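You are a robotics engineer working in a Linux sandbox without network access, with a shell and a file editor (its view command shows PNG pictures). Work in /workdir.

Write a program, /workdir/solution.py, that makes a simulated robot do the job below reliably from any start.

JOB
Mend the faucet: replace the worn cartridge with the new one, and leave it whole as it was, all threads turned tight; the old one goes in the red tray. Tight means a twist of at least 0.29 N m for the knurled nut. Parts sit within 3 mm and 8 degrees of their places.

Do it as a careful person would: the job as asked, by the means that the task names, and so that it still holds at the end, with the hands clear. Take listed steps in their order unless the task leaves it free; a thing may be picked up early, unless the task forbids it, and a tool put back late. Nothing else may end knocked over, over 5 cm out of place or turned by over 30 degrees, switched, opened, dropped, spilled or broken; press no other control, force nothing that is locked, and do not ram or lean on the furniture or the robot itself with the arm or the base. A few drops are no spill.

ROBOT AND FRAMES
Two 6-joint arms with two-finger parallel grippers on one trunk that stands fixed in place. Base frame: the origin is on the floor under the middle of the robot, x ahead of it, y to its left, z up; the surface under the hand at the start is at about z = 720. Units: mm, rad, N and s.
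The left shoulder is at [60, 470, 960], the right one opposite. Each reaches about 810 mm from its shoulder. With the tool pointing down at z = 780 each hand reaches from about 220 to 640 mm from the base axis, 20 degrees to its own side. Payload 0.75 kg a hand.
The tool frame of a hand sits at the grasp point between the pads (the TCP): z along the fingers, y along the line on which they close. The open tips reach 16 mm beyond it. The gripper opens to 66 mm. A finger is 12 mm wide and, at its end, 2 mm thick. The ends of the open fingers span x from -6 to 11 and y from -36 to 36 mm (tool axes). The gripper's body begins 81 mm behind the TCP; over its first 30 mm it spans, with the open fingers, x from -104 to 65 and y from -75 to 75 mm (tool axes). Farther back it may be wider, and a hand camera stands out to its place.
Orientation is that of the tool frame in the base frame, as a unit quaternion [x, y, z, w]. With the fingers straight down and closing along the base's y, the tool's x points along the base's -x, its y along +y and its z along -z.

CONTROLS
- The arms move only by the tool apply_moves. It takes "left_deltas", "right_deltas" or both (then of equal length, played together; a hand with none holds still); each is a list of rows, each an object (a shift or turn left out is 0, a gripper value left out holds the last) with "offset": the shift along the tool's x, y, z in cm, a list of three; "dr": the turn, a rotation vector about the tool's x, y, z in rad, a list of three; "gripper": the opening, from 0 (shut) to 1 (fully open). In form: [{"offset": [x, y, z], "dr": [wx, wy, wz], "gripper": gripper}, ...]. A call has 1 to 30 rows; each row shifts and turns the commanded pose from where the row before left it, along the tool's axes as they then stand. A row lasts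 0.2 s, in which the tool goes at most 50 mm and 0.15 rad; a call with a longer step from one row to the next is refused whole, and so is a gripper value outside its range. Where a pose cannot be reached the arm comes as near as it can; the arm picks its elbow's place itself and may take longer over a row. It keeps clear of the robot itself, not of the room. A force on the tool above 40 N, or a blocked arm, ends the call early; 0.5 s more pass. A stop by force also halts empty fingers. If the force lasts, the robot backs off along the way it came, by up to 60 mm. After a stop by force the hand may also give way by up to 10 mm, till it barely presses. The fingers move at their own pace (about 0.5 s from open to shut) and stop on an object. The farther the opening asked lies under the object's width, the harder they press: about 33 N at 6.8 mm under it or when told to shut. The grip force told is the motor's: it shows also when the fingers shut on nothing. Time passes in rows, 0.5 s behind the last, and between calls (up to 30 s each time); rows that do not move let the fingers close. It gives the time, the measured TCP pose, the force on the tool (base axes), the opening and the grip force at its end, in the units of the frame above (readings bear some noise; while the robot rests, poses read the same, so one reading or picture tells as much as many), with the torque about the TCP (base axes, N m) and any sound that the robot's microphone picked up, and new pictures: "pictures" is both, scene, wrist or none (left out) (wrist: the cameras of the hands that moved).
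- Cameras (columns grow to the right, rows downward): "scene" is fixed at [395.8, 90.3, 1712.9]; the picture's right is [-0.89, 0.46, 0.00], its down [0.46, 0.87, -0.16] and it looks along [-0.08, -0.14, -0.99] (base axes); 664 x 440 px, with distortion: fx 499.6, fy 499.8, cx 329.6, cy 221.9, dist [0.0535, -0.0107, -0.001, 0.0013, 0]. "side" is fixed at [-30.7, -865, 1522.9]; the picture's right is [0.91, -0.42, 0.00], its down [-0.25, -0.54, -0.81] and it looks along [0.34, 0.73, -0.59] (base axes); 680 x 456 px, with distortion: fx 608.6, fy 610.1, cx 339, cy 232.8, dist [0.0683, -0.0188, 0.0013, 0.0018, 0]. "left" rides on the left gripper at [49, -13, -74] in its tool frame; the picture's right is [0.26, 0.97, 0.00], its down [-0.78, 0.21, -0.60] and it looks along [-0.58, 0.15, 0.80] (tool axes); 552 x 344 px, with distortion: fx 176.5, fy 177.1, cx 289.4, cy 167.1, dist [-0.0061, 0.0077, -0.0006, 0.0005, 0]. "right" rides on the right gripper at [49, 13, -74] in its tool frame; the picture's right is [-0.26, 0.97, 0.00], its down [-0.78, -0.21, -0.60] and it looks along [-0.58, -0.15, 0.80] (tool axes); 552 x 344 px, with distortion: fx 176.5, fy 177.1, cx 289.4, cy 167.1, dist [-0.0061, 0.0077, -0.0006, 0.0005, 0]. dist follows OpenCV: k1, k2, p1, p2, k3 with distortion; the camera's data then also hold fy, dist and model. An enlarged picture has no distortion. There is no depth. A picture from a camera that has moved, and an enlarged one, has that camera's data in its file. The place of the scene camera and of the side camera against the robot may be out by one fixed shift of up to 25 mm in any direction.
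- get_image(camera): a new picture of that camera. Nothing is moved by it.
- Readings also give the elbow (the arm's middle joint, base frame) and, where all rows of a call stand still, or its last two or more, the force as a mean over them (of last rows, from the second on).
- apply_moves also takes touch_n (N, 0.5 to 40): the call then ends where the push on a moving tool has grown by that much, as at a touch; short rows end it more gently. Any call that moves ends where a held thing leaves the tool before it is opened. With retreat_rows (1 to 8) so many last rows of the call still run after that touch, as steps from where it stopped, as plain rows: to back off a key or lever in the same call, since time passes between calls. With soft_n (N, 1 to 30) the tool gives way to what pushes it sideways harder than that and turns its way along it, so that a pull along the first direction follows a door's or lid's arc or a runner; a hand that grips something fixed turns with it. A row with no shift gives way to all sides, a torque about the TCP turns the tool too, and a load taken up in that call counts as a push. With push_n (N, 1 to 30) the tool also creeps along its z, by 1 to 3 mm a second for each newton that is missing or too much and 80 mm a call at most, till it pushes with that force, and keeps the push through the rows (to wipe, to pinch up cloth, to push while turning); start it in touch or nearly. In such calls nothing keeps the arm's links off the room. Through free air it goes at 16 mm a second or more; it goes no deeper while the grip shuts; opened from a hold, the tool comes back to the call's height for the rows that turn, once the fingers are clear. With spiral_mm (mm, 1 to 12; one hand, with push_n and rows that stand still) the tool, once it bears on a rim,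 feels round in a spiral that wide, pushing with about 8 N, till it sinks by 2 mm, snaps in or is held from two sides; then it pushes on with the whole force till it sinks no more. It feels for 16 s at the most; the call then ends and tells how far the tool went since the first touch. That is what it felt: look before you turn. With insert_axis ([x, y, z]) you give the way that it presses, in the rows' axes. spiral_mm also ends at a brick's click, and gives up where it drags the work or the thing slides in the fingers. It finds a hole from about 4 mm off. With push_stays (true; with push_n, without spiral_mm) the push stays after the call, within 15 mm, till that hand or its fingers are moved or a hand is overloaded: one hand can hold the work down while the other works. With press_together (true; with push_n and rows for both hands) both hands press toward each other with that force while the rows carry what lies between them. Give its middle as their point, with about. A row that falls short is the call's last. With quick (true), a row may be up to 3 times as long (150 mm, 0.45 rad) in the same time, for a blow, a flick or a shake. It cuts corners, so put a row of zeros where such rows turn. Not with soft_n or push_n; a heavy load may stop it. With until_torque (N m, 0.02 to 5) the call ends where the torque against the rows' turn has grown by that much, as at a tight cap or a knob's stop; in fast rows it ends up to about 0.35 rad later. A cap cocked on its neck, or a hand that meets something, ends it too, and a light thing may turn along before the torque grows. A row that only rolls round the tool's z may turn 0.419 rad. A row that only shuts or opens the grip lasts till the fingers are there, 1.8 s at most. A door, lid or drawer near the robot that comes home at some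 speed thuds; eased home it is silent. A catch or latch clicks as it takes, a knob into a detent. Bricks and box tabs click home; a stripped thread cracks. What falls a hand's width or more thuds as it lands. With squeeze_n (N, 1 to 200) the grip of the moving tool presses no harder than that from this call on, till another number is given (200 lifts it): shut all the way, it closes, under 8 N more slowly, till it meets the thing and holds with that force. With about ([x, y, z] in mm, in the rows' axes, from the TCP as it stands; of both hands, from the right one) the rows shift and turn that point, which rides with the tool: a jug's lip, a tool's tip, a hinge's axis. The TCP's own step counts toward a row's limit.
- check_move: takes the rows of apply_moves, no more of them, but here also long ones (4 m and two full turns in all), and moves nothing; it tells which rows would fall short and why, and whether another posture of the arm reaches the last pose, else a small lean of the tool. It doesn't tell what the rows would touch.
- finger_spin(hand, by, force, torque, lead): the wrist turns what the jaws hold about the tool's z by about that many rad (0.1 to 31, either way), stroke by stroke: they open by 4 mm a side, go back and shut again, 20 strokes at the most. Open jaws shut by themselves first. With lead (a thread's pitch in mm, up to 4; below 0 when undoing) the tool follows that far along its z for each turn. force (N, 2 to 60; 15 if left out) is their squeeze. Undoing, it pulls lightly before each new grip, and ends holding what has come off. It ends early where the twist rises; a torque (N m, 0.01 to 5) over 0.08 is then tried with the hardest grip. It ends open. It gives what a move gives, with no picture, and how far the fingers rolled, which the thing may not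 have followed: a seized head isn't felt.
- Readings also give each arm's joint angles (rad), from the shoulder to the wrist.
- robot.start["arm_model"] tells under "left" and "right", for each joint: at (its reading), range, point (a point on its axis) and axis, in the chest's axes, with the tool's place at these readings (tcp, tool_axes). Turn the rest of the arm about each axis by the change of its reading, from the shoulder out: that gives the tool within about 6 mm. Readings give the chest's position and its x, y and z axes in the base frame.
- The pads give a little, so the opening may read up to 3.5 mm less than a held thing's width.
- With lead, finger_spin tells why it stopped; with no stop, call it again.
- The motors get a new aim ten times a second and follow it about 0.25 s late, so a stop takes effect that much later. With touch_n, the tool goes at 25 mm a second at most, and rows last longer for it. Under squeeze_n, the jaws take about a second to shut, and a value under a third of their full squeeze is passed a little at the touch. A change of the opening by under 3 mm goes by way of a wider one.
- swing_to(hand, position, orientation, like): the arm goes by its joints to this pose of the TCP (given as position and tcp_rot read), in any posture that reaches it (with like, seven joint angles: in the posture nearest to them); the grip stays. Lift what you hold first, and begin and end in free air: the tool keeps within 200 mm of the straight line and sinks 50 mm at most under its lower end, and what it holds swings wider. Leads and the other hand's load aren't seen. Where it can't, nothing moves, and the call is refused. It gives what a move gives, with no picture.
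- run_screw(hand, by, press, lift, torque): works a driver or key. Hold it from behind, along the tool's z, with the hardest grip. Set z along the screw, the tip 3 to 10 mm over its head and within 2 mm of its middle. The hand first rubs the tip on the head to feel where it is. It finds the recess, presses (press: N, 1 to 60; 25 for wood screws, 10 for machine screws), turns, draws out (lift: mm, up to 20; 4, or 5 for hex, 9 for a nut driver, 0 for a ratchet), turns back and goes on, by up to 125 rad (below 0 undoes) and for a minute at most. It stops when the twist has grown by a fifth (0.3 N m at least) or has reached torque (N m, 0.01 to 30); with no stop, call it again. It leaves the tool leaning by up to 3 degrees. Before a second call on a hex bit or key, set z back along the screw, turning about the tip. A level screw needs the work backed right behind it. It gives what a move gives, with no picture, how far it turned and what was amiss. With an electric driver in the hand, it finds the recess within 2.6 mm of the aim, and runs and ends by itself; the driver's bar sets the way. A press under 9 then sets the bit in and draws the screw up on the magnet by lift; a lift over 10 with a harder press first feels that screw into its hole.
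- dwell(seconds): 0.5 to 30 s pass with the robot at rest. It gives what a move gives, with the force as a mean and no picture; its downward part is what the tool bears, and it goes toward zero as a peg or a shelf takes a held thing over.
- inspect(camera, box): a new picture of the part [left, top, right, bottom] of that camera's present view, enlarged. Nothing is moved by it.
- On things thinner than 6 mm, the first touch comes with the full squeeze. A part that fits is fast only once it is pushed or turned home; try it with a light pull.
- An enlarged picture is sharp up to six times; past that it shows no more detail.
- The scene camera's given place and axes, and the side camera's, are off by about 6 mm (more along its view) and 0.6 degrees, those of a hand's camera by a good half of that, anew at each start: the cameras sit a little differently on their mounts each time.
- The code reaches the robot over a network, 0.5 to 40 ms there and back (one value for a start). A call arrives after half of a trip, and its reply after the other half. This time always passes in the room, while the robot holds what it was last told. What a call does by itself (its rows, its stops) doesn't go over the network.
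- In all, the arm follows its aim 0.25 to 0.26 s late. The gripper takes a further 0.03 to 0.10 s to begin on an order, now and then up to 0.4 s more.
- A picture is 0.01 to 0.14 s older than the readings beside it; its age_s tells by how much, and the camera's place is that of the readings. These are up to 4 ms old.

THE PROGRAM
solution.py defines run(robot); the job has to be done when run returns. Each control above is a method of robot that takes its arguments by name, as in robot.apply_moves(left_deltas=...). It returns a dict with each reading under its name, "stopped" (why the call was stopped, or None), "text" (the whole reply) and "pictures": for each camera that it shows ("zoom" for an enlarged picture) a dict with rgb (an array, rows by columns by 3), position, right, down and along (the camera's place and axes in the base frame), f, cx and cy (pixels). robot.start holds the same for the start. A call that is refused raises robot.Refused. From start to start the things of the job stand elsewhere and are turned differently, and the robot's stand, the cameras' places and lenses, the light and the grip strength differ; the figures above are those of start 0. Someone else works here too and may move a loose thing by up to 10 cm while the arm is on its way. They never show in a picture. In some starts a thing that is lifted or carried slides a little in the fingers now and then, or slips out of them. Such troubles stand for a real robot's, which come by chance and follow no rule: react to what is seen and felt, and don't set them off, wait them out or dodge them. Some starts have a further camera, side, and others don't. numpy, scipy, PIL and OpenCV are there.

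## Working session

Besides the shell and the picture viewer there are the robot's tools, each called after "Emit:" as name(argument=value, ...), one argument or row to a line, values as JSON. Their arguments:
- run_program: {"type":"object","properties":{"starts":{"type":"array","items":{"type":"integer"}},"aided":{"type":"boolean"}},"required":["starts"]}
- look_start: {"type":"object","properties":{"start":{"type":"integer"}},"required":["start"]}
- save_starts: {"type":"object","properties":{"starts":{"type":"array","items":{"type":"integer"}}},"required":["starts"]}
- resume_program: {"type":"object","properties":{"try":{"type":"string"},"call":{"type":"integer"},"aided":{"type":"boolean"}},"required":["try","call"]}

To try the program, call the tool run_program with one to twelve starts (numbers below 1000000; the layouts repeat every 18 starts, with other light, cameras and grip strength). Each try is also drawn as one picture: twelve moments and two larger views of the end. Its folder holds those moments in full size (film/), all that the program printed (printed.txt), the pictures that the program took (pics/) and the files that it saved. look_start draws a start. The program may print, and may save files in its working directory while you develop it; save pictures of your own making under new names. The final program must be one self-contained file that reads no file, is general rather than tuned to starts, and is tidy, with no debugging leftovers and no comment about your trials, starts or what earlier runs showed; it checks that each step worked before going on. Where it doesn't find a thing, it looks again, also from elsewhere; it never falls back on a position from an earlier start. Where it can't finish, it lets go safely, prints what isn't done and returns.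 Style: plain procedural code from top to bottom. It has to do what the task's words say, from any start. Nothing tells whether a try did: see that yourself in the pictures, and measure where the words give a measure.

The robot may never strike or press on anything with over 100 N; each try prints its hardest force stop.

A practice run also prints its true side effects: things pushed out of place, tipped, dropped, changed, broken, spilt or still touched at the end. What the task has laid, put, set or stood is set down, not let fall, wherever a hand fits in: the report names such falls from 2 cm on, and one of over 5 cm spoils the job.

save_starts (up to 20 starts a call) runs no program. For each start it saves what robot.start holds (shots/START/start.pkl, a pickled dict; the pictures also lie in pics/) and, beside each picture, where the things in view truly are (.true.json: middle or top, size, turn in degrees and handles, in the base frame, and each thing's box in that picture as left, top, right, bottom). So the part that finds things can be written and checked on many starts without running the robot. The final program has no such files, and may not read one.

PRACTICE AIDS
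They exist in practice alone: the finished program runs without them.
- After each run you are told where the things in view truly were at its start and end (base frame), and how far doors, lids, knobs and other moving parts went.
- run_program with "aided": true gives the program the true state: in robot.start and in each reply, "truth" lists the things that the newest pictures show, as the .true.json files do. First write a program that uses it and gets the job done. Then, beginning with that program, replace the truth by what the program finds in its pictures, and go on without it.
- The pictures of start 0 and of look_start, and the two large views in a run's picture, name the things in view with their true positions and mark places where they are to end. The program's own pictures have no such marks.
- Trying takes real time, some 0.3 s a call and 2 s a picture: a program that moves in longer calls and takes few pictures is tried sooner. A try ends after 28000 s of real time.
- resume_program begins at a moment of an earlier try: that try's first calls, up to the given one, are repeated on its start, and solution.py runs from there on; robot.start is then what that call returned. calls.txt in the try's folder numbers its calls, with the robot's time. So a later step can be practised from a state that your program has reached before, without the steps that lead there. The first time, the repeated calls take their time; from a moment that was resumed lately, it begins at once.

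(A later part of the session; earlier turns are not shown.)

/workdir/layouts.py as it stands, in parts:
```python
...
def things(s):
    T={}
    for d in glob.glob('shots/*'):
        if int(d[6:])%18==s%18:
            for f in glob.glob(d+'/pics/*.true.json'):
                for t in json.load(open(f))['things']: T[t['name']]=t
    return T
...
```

```bash
cd /workdir && cat src/40_survey.py src/45_calibrate.py; cat lab.py dev.py build.py
```

```text
# ---------------------------------------------------------- the table from above

CELL = 3.0
CELLS = np.stack(np.meshgrid(np.arange(160, 720, CELL), np.arange(-660, 660, CELL), indexing='ij'), -1)


def from_above(view, height):
    """The picture laid onto a level plane: the cells' colours and which of them it shows."""
    pixels = project(view, np.dstack([CELLS, np.full(CELLS.shape[:2], TABLE + height)]))
    clear = np.ones(view.image.shape[:2], np.float32)
    held = placed(view.arm.part.shape, view.arm.held) if view.arm.part else []
    for part in fingers(view.arm.width, 2.0, 78.0)[:2] + held:
        corners = project(view, carry(view.tool, part.corners)).astype(np.int32)
        cv2.fillConvexPoly(clear, cv2.convexHull(corners), 0)
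    near = length(CELLS - view.pose[:2, 3]) < 1.1 * (view.pose[2, 3] - TABLE)
    shown = near & within(view, pixels) & (sample(cv2.erode(clear, np.ones((13, 13))), pixels) > 0.99)
    return cv2.GaussianBlur(sample(view.image, pixels), (0, 0), 0.7) + 4, shown


def plate_coloured(colours, wood):
    red, green, blue = np.moveaxis(colours, -1, 0)
    return (red < 0.7 * wood[0]) & (blue > 0.9 * red) & (green < 0.58 * (red + blue))


def red_coloured(colours, wood):
    return (colours[..., 0] > 1.8 * colours[..., 1]) & (colours[..., 1] < 1.4 * colours[..., 2])


def blue_coloured(colours, wood):
    return (colours[..., 2] > 1.4 * colours[..., 0]) & (colours[..., 2] > 1.2 * colours[..., 1])


def patches(view, coloured, height, area):
    """The places of the patches of a colour that have about this area, the likeliest first."""
    colours, shown = from_above(view, height)
    mask = ndimage.binary_opening(coloured(colours, np.median(colours[shown], axis=0)) & shown)
    labels, count = ndimage.label(mask)
    found = []
    for label in range(1, count + 1):
        middle, size, _ = cv2.minAreaRect(CELLS[labels == label].astype(np.float32))
        miss = np.abs(np.log((np.array(size) + CELL) / np.sqrt(area))).max()
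        if miss < 0.65:
            found.append((miss, middle))
    return [np.r_[middle, TABLE] for _, middle in sorted(found)]


def map_table(view):
    """Note which of the cells in view are bare table."""
    colours, shown = from_above(view, 0)
    logs = np.log(colours)
    slope = np.hypot(*np.gradient(logs, axis=(0, 1))).max(-1)
    smooth = shown & (slope < np.clip(4 * np.median(slope[shown]), 0.035, 0.06))
    inner = smooth & (length(CELLS - view.pose[:2, 3]) < 250) & (CELLS[..., 0] > 240) & (np.abs(CELLS[..., 1]) < 500)
    if inner.any():
        change = logs - np.median(logs[inner], axis=0)
        wooden = (np.ptp(change, axis=-1) < 0.2) & (np.abs(change.mean(-1)) < 0.35)
        other = ndimage.binary_opening(shown & ~(smooth & wooden), np.ones((2, 2)))
        bot.bare[shown] = ~other[shown]


# ----------------------------------------------- getting to know the arms and the faucet

def start_up(robot):
    """Take both arms to their lookouts and find each camera's place against its own fingers."""
    bot.robot, bot.reply = robot, robot.start
    bot.arms = [make_arm('right'), make_arm('left')]
    bot.bare = np.zeros(CELLS.shape[:2], bool)
    take_readings(robot.start)
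    make_things()
    for arm in bot.arms:
        arm.mount = arm.given_mount = inverse(arm.read) @ camera_pose(robot.start['pictures'][arm.name])
        arm.aim = arm.joints - np.mean(play(arm), axis=0)
    for arm in bot.arms:
        travel(arm, lookout(arm, 0))
        mounts = []
        for opening in (30, 48, 66):
            set_fingers(arm, opening)
            view = look(arm, FINGER_BOX)
            view.screens = []
            found = fit(view, fingers(arm.width, 0.0, 38.0), [view.tool], (10, 10, 10), [3, 3, 3] + [0.001] * 3)
            mounts.append(inverse(found.pose) @ view.pose)
            note('mount', arm.name, found.quality, (mounts[-1] - arm.mount)[:3, 3])  #DBG
        arm.mount = frame(np.median(mounts, axis=0)[:3, 3], mounts[1][:3, :3])


def whole_faucet():
    return sum([placed(part.shape, part.seat) for part in bot.stack[-2:]], bot.faucet.shape)


def vantage(arm, place, lean, yaw, height):
    """A pose in which the fingers point at a faucet at this place, leant further where the reach asks for it."""
    out = heading(arm, place)
    while True:
        pose = upright(place + UP * 100, out) @ frame(axes=turn([0, -lean, 0])) @ downward(UP * height / np.cos(lean), yaw)
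        if slack(arm, pose) > 25 or lean > 40 * DEG:
            return pose
        lean += DEG


def sight_faucet(view, place, yaw, span):
    """Fit the faucet, within span of a place, to a picture whose camera pose may be far off."""
    shape, doubt, yaws = whole_faucet(), [30, 30, 30, 0.05, 0.05, 0.1], [yaw]
    if yaw is None:
        guesses = [upright(place, each * DEG) for each in range(0, 180, 5)]
        yaws = yaw_of(fit(view, shape[:1], guesses, (50, 50, 0), doubt).pose) + np.arange(4) * np.pi / 2
    results = []
    for each in yaws:
        guesses = [upright(place, each + change * span / 400) for change in (0, -1, 1)]
        plate = fit(view, shape[:1], guesses, (span, span, span), doubt, [(shape[1:], guesses[0])])
        guesses = [plate.pose @ frame(axes=turn(tilt * DEG)) for tilt in grid((span / 4.5, span / 4.5, 0), 2.0)]
        results.append(fit(view, shape, guesses, (4, 4, 0), doubt))
        note('   plate', plate.quality, told(plate.pose)); trace_fit('faucet', view, results[-1])  #DBG
    return max(results, key=lambda result: result.quality)


def calibrate(sightings, view, found):
    """Add a sighting; fit the joints' offsets, the hands' seats and the faucet's place to all of them."""
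    noise = np.linalg.inv(found.certainty + 1e-6 * np.eye(6)) + np.diag([0.04] * 3 + [2e-6] * 3)
    sightings.append((view, inverse(view.tool) @ found.pose, np.linalg.cholesky(np.linalg.inv(noise)).T))
    spread = np.array([0.04] * 6 + [1.5, 1.5, 3.0] + [0.01] * 3)

    def misses(values):
        bot.faucet.pose = upright((*found.pose[:2, 3] + values[:2], TABLE), yaw_of(found.pose) + values[2] / 100)
        for arm, own in zip(bot.arms, values[3:].reshape(2, 12) * spread):
            arm.offsets, arm.fix = own[:6], frame(own[6:9], turn(own[9:]))
        return np.concatenate([weight @ difference(tool_pose(each.arm, each.joints) @ seen, bot.faucet.pose)
                               for each, seen, weight in sightings] + [values[3:]])

    values = least_squares(misses, np.zeros(27), diff_step=None, max_nfev=8).x
    note('  calibrated', length(misses(values)[:-24].reshape(-1, 6)), told(bot.faucet.pose), view.arm.offsets / DEG, view.arm.fix[:3, 3], turn_vector(view.arm.fix[:3, :3]) / DEG)  #DBG
    return length(misses(values)[:-24].reshape(-1, 6)).max()


def study_faucet(place):
    """Look at a likely faucet from several sides with both hands; tell whether the sightings agree."""
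    worker = nearest_arm(place)
    helper = next(arm for arm in bot.arms if arm is not worker)
    distant = [(0, 0.0, 210), (20, 0.8, 190), (20, -0.8, 140)]
    close = [(0, -2.1, 125), (0, 2.1, 115), (0, 0.0, 105)]
    sightings, yaw = [], None
    for arm, tour in ((worker, distant[:1]), (helper, distant), (worker, distant[1:] + close)):
        for lean, facing, height in tour:
            go(arm, vantage(arm, place, lean * DEG, facing, height))
            view = look(arm)
            found = sight_faucet(view, place, yaw, max(10, 40 - 14 * sum(each[0].arm is arm for each in sightings)))
            if found.quality > 0.62 and calibrate(sightings, view, found) > 15 or not sightings:
                return False
            place, yaw = bot.faucet.pose[:3, 3], yaw_of(bot.faucet.pose)
    for part in bot.stack:
        part.pose = bot.faucet.pose @ part.seat
    return len(sightings) >= 7 and sum(each[0].arm is helper for each in sightings) >= 2


def search(name, coloured, height, area, confirm, arms=None):
    """Look over the table from one lookout after another, until confirm accepts a patch of this colour."""
    for index in list(range(len(LOOKOUTS))) * 2:
        for arm in arms or bot.arms:
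            go(arm, lookout(arm, index))
            if any(confirm(place) for place in patches(look(arm, WIDE_BOX), coloured, height, area)[:2]):
                return
    raise RuntimeError(f'the {name} was not found')


from dev import *
import build
exec(compile(build.source(),'SRC','exec'))
open('/workdir/v/SRC.py','w').write(build.source())
def setup(s):
    st=s if isinstance(s,dict) else pickle.load(open(f'/workdir/shots/{s}/start.pkl','rb'))
    bot.reply=st; bot.arms=[make_arm(n) for n in('left','right')]; take_readings(st)
    for a in bot.arms: a.mount=a.nominal=inverse(a.read)@camera_pose(st['pictures'][a.name])
    return {a.name:a for a in bot.arms}
def viewof(p,a,w=66):
    a.joints=solve(a,camera_pose(p)@inverse(a.nominal)); a.width=w; tool=tool_pose(a)
    return SimpleNamespace(image=np.asarray(p['rgb'],np.float32),focal=p['f'],arm=a,joints=a.joints,centre=np.array([p['cx'],p['cy']]),tool=tool,pose=tool@a.mount,screens=[(fingers(w,1.2),tool)],maps=None)
def overlay(v,items,scale=2,gamma=.7,crop=False):
    im=cv2.resize((255*(v.image[:,:,::-1]/255)**gamma).astype(np.uint8),None,fx=scale,fy=scale,interpolation=cv2.INTER_CUBIC)
    A=[]
    for it in items:
        if isinstance(it,tuple): e=outline(v,it[0],it[1]); pose=it[1]; hits=np.zeros(len(e.points))-1
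        elif it.quality==0: continue
        else: e,pose,hits=it.edge,it.pose,it.hits
        U=(project(v,carry(pose,e.points))+.5)*scale-.5; A+=list(U)
        for u,h in zip(U,hits): cv2.circle(im,tuple((u*8).round().astype(int)),9,(255,255,0) if h<0 else (0,255,0) if h>.5 else (0,0,255),-1,cv2.LINE_AA,3)
    if crop and A:
        a=np.maximum(np.min(A,0)-20,0).astype(int); b=(np.max(A,0)+20).astype(int); im=im[a[1]:b[1],a[0]:b[0]]
    return im
def hulldist(v,shape,pose,owners,targets):
    out=np.zeros(len(owners))
    for i in np.unique(owners):
        px=project(v,carry(pose,shape[i].corners)).clip(-2000,2500); loop=cv2.convexHull(px.astype(np.float32),returnPoints=False)[:,0]
        a=px[loop]; d=np.roll(a,-1,0)-a; ok=length(d)>.02; n=unit(d)[:,::-1]*[1,-1]; k=owners==i
        out[k]=(targets[k]@n[ok].T-(a*n).sum(1)[ok]).max(1)
    return out
def calibrate(groups,P,sig,reaches,verbose=True):
    """groups: list of dict(x=6vec, doubt, obs=[(view, shapefn(P), base, screensfn or None)]); P dict"""
    K=list(sig); P0=dict(P); ex=lambda x:frame(x[:3],turn(x[3:]))
    for reach in reaches:
        H=np.diag([1/sig[k]**2 for k in K]); b=H@np.array([P0[k]-P[k] for k in K]); back=[]; cache={}
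        def S(fn,k):
            if (fn,k) not in cache: cache[fn,k]=fn({**P,k:P[k]+sig[k]*.01} if k else P)
            return cache[fn,k]
        for g in groups:
            Js=[];rs=[]; g['res']=[]
            for v,fn,base in g['obs']:
                sh=S(fn,None); pose=base@ex(g['x']); e=outline(v,sh,pose,g.get('screens',())); t,st=find_edges(v,e,pose,reach)
                r=hulldist(v,sh,pose,e.owners,t); w=np.sqrt(st/(1+(r/(.3*reach))**2))
                J=[(hulldist(v,sh,base@ex(g['x']+d),e.owners,t)-r)/d.sum() for d in np.diag([.01]*3+[1e-4]*3)]
                for k in K:
                    s2=S(fn,k); ch=np.isin(e.owners,[i for i in range(len(sh)) if not np.array_equal(sh[i].corners,s2[i].corners)]); c=np.zeros(len(r))
                    if ch.any(): c[ch]=(hulldist(v,s2,pose,e.owners[ch],t[ch])-r[ch])/(sig[k]*.01)
                    J.append(c)
                Js.append(np.array(J).T*w[:,None]); rs.append(r*w); hits=np.minimum(1,2*st)*np.exp(-.5*r**2)
                g['res'].append(SimpleNamespace(pose=pose,edge=e,hits=hits,quality=hits.mean(),miss=r,strength=st))
            J=np.concatenate(Js); r=np.concatenate(rs); A=J[:,:6];B=J[:,6:]; W=np.diag(1/np.array(g['doubt'],float)**2)
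            Ai=np.linalg.inv(A.T@A+W); C=A.T@B; ga=-A.T@r-W@g['x']
            H+=B.T@B-C.T@Ai@C; b+=-B.T@r-C.T@Ai@ga; back.append((Ai,C,ga))
        d=np.linalg.solve(H,b)
        for g,(Ai,C,ga) in zip(groups,back): g['x']=g['x']+Ai@(ga-C@d)
        for k,x in zip(K,d): P[k]+=x
        if verbose: print(reach,round(np.mean([r.quality for g in groups for r in g['res']]),3),end=' | ',flush=True)
    sd=np.sqrt(np.diag(np.linalg.inv(H))); print('\n',', '.join(f'{k}={P[k]:.2f}({s:.2f})' for k,s in zip(K,sd))); return P

def views(d):
    A=setup(kept(d+'/start.pkl')[0][0]); make_things(); V={}
    for n,png,f,h,w,truth,stack in kept(d+'/views.pkl'):
        V[n]=(png,f,h,w,truth,stack)
    def get(n):
        png,f,h,w,truth,stack=V[n]; A[h].width=w
        return SimpleNamespace(image=cv2.imdecode(png,1).astype(np.float32),arm=A[h],truth=truth,stack=stack,**f)
    return V,get
import numpy as np, cv2, json, glob, pickle
from scipy.spatial.transform import Rotation as Rot
from scipy.ndimage import map_coordinates
from scipy.optimize import least_squares
from mont import mont
np.set_printoptions(suppress=True,linewidth=200,precision=2)
def load(f):
    f=f.replace('.png','')
    p=json.load(open(f+'.json')); p={k:(np.array(v) if isinstance(v,list) else v) for k,v in p.items()}
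    p['rgb']=cv2.imread(f+'.png')[:,:,::-1].copy(); return p
def rot(v): return Rot.from_rotvec(v).as_matrix()
def campose(p):
    T=np.eye(4); T[:3,:3]=Rot.from_matrix(np.array([p['right'],p['down'],p['along']]).T).as_matrix(); T[:3,3]=p['position']; return T
def proj(p,T,X):
    c=(X-T[:3,3])@T[:3,:3]; x,y=c[...,0]/c[...,2],c[...,1]/c[...,2]
    if 'dist' in p:
        k1,k2,p1,p2,k3=p['dist']; r=x*x+y*y; s=1+r*(k1+r*(k2+r*k3))
        x,y=x*s+2*p1*x*y+p2*(r+2*x*x),y*s+p1*(r+2*y*y)+2*p2*x*y
    return np.stack([p['cx']+p['f']*x,p['cy']+p.get('fy',p['f'])*y],-1)
def kept(f):
    out=[]
    with open(f,'rb') as h:
        while True:
            try: out.append(pickle.load(h))
            except Exception: return out
import glob,sys,re
fs=sorted(glob.glob('/workdir/src/[0-9]*.py'))
def source(debug=True):
    t=[open(f).read() for f in fs]
    if debug: t.insert(1,open('/workdir/src/dbg.py').read())
    t=''.join(t)
    if not debug: t=''.join(l for l in t.splitlines(True) if '#DBG' not in l)
    return t
if __name__=='__main__':
    t=source('final' not in sys.argv)
    for a in sys.argv[1:]:
        if a.endswith('.py'): t+=open(a).read()
    open('/workdir/solution.py','w').write(t.rstrip('\n')+'\n'); compile(t,'s','exec')
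```

```bash
cd /workdir; cat exp2.py exp3.py exp4.py; cat s3.py layouts.py mont.py
```

```text
def run(robot):
    try:
        keep('start',robot.start)
        start_up(robot); find_faucet()
        for arm in bot.arms:
            for i in (3,2,1,0):
                go(arm,lookout(arm,i)); map_table(look(arm,WIDE_BOX))
        a=bot.worker; keep('cal',[(x.offsets,x.fix,x.mount) for x in bot.arms],bot.faucet.pose)
        r=length((bot.faucet.pose[:3,3]-a.shoulder)[:2]); rng=np.random.default_rng(0)
        P=np.array([265,a.shoulder[1]-a.side*np.sqrt(r*r-205**2),0]); hd=heading(a,P)
        T=eased(a,downward(P+UP*900,hd)); go(a,T)
        for k in range(3):
            travel(a,T,15); settle(a,T)
            for j in range(3):
                G=frame([*rng.normal(0,1.5,2),-2*j])@T; settle(a,G,.3,1.5)
            creep(a,raised(G,-8),3,1.5); creep(a,raised(G,-35),3); relax(a); creep(a,G,8); rise(a)
        look(a,box_round(a,bot.faucet.pose[:3,3],30)); look(a,[200,20,300,120])
    except Exception: note(traceback.format_exc()); print('EXC')
def raw(tag,a,pic=False):
    r=bot.reply; p=None
    if pic: p=bot.robot.inspect(camera=a.name,box=[200,0,380,112])['pictures']['zoom']
    keep('raw',tag,{k:v for k,v in r.items() if k not in('pictures','truth')},a.joints,a.aim,p)
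def run(robot):
    try:
        keep('start',robot.start)
        bot.robot, bot.reply = robot, robot.start
        bot.arms = [make_arm('right'), make_arm('left')]; take_readings(robot.start)
        a,b=bot.arms; swing(b,lookout(b,0)); T=downward([430,-110,950],.77); swing(a,raised(T,50)); travel(a,T,10)
        for k in range(12): send(a,[a.aim]); raw('zero',a,True)
        for k in range(12): send(a,[a.aim]); raw('zero2',a)
        for k in range(6): take_readings(robot.dwell(seconds=.7)); raw('dwell',a,True)
        for j in (4,3,5,0):
            for k in range(32): send(a,[a.aim+np.eye(6)[j]*.001*(1 if k<16 else -1)]); raw('q%d'%(j+1),a,j==4)
        for k in range(20): send(a,[a.aim+np.eye(6)[1]*.002]); raw('q2',a)
    except Exception: note(traceback.format_exc()); print('EXC')
def run(robot):
    try:
        bot.robot, bot.reply = robot, robot.start
        bot.arms = [make_arm('right'), make_arm('left')]; take_readings(robot.start)
        a,b=bot.arms; swing(b,lookout(b,0)); T=downward([445,-90,925],.77); I=np.eye(6); rng=np.random.default_rng(0)
        for name,act,pat in(('wrist',[3,4],[]),('side20',[3,4],[-.02]),('side20x',[3,4],[-.03,-.02,-.01]),('dither',[3,4],[.02,-.014,.009,-.005]),('q1q5',[0,4],[]),('q1q5side',[0,4],[-.02]),('q123',[0,1,2],[]),('cart',range(6),[]),('q1q3',[0,2],[])):
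            swing(a,raised(T,40)); travel(a,T,10); relax(a); E=[]; act=list(act)
            for rep in range(3):
                G=frame([*rng.normal(0,1.2,2),0])@tool_pose(a)
                for k in range(9):
                    e=difference(G,tool_pose(a)); e[2:]=0; n=len(act); J=chain(a,a.joints)[1][:n,act]
                    st=np.zeros(6); st[act]=np.linalg.solve(J,e[:n])*.7
                    w=I[4]+(I[3] if 3 in act else 0)
                    send(a,[a.aim+st+w*p for p in pat+[0]]); E.append(difference(G,tool_pose(a))[:3]@turn(UP*.77))
            E=np.array(E).reshape(3,9,3); L=length(E[...,:2])
            note(name,'rms rad/tan',np.sqrt((E[:,3:,:2]**2).mean((0,1)))*10,'share<.3',(L[:,1:]<.3).mean(),'dz',E[:,-1,2],L[1]*10)
    except Exception: note(traceback.format_exc()); print('EXC')
from lab import *
from layouts import things
ims=[]
for s in(1,2,3,4,8,11,12,16):
    V,get=views(f'runs/017_start{s}'); T=things(s); print(s,T['dome cover']['centre'][:2],T['red tray']['centre'][:2],T['new cartridge']['centre'][:2])
    bot.bare=np.zeros(CELLS.shape[:2],bool); im=np.zeros(CELLS.shape[:2]+(3,),np.uint8); R=[[],[],[]]; col=[]
    for n in V:
        if V[n][5][-1]!='run' or V[n][1]['focal']>200: continue
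        v=get(n); c,sh=from_above(v,0); map_table(v); im[sh]=c[sh].clip(0,255)[:,::-1]
        for r,(f,h,ar) in zip(R,((plate_coloured,12,130*150),(red_coloured,10,130*160),(blue_coloured,40,38*38))): r.append(' '.join('%d,%d'%tuple(p[:2]) for p in patches(v,f,h,ar)[:3]) or '-')
        c,sh=from_above(v,40); w=np.median(c[sh],0); k=sh&(length(CELLS-T['new cartridge']['centre'][:2])<25)
        if k.sum()>200: L=np.log(c[k]/w); L0=np.log(c[sh&(length(CELLS-T['dome cover']['centre'][:2]+[45,50])<12)]/w); col.append((round(float(np.percentile(L[:,2]-L[:,0],75)),2),round(float(np.median(L0[:,2]-L0[:,0])),2) if len(L0) else None))
    for r in R: print('    ',' | '.join(r))
    print('    ',col)
    e=bot.bare&~ndimage.binary_erosion(bot.bare); im[e]=(255,0,255); ims.append(im[::-1,::-1])
mont(ims,3,'v/a.png',1.2)
from dev import *
def things(s):
    T={}
    for d in glob.glob('shots/*'):
        if int(d[6:])%18==s%18:
            for f in glob.glob(d+'/pics/*.true.json'):
                for t in json.load(open(f))['things']: T[t['name']]=t
    return T
def px(x,y): return (int((600-y)*.3),int((850-x)*.3))
def draw(s):
    im=np.full((220,400,3),255,np.uint8)
    for n,t in things(s).items():
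        if 'centre' not in t: continue
        c=np.array(t['centre'][:2]); a=np.radians(t['yaw']); R=np.array([[np.cos(a),-np.sin(a)],[np.sin(a),np.cos(a)]])
        P=np.array([px(*(c+R@(np.array(k)*t['size'][:2])/2)) for k in((1,1),(1,-1),(-1,-1),(-1,1))])
        cv2.polylines(im,[P],True,{'red tray':(0,0,255),'new cartridge':(255,0,0)}.get(n,(0,0,0)))
    for y in(470,-470): cv2.circle(im,px(60,y),int(570*.3),(0,180,0))
    cv2.line(im,px(220,600),px(220,-800),(0,140,200)); return im
if __name__=='__main__':
    mont([draw(s) for s in range(18)],4,'v/a.png',1,list(range(18)))
    print({n for s in range(18) for n in things(s)})
import cv2,numpy as np,sys
def mont(ims,cols,out,scale=1,labels=None):
    ims=[cv2.imread(i) if isinstance(i,str) else i for i in ims]
    ims=[cv2.resize(i,None,fx=scale,fy=scale,interpolation=cv2.INTER_AREA if scale<1 else cv2.INTER_CUBIC) if scale!=1 else i.copy() for i in ims]
    h=max(i.shape[0] for i in ims); w=max(i.shape[1] for i in ims)
    rows=(len(ims)+cols-1)//cols
    M=np.zeros((rows*h,cols*w,3),np.uint8)
    for k,i in enumerate(ims):
        if labels: cv2.putText(i,str(labels[k]),(4,16),0,0.55,(0,255,0),2)
        M[k//cols*h:k//cols*h+i.shape[0],k%cols*w:k%cols*w+i.shape[1]]=i
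    cv2.imwrite(out,M)
if __name__=='__main__':
    fs=sys.argv[4:]
    mont(fs,int(sys.argv[2]),sys.argv[1],float(sys.argv[3]),[f.split('/')[-1][:-4] for f in fs])
```

View /workdir/start0/pics/000_scene.png

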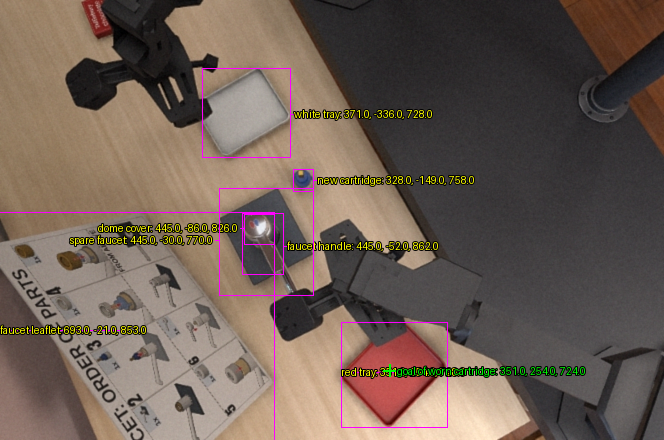

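View /workdir/start0/pics/000_side.png

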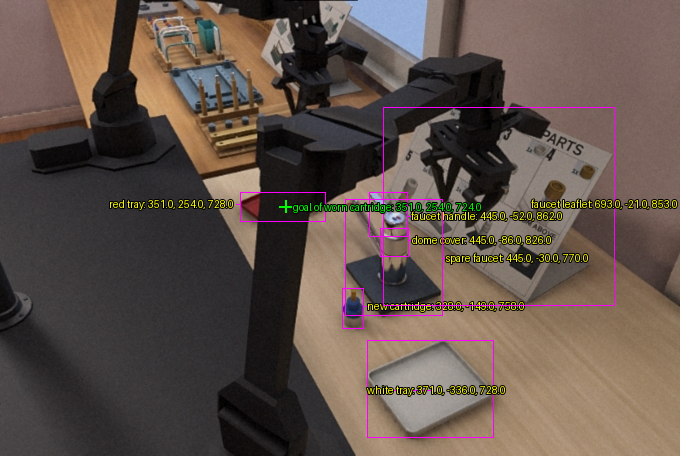

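```bash
cd /workdir && python3 layouts.py && ls runs | tail -30 && python3 - <<'E'
from layouts import *
for n,t in things(0).items(): print(n,{k:v for k,v in t.items() if k not in('name','box')})
E
```

```text
{'scrap', 'dome cover', 'faucet leaflet', 'red tray', 'new cartridge', 'faucet handle', 'spare faucet', 'white tray'}
006_start0
007_start0
008_start0
009_start0
010_start0
011_start0
012_start0
013_start0
014_start0
015_start0
015_start1
016_start0
016_start1
016_start11
016_start16
016_start5
016_start9
017_start1
017_start11
017_start12
017_start16
017_start2
017_start3
017_start4
017_start8
018_start4
018_start5
019_start4
019_start5
019_start6
new cartridge {'centre': [328.0, -149.0, 758.0], 'size': [35.0, 38.0, 76.0], 'yaw': -115.0, 'tilt': 0, 'foot_top_z': [720.0, 796.0]}
faucet handle {'centre': [445.0, -52.0, 862.0], 'size': [111.0, 44.0, 35.0], 'yaw': -90.0, 'tilt': 3, 'foot_top_z': [842.0, 882.0]}
dome cover {'centre': [445.0, -86.0, 826.0], 'size': [49.0, 49.0, 39.0], 'yaw': -90.0, 'tilt': 0, 'foot_top_z': [806.0, 845.0]}
scrap {'top': [351.0, 254.0, 724.0], 'size': [124.0, 154.0], 'yaw': -74.0}
spare faucet {'centre': [445.0, -30.0, 770.0], 'size': [261.0, 130.0, 100.0], 'yaw': -90.0, 'tilt': 0, 'foot_top_z': [720.0, 820.0]}
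white tray {'centre': [371.0, -336.0, 728.0], 'size': [130.0, 160.0, 16.0], 'yaw': -87.0, 'tilt': 0, 'foot_top_z': [720.0, 736.0]}
red tray {'centre': [351.0, 254.0, 728.0], 'size': [130.0, 160.0, 16.0], 'yaw': -74.0, 'tilt': 0, 'foot_top_z': [720.0, 736.0]}
faucet leaflet {'centre': [693.0, -21.0, 853.0], 'size': [420.0, 193.0, 265.0], 'yaw': -79.0, 'tilt': 0, 'foot_top_z': [720.0, 985.0]}
```

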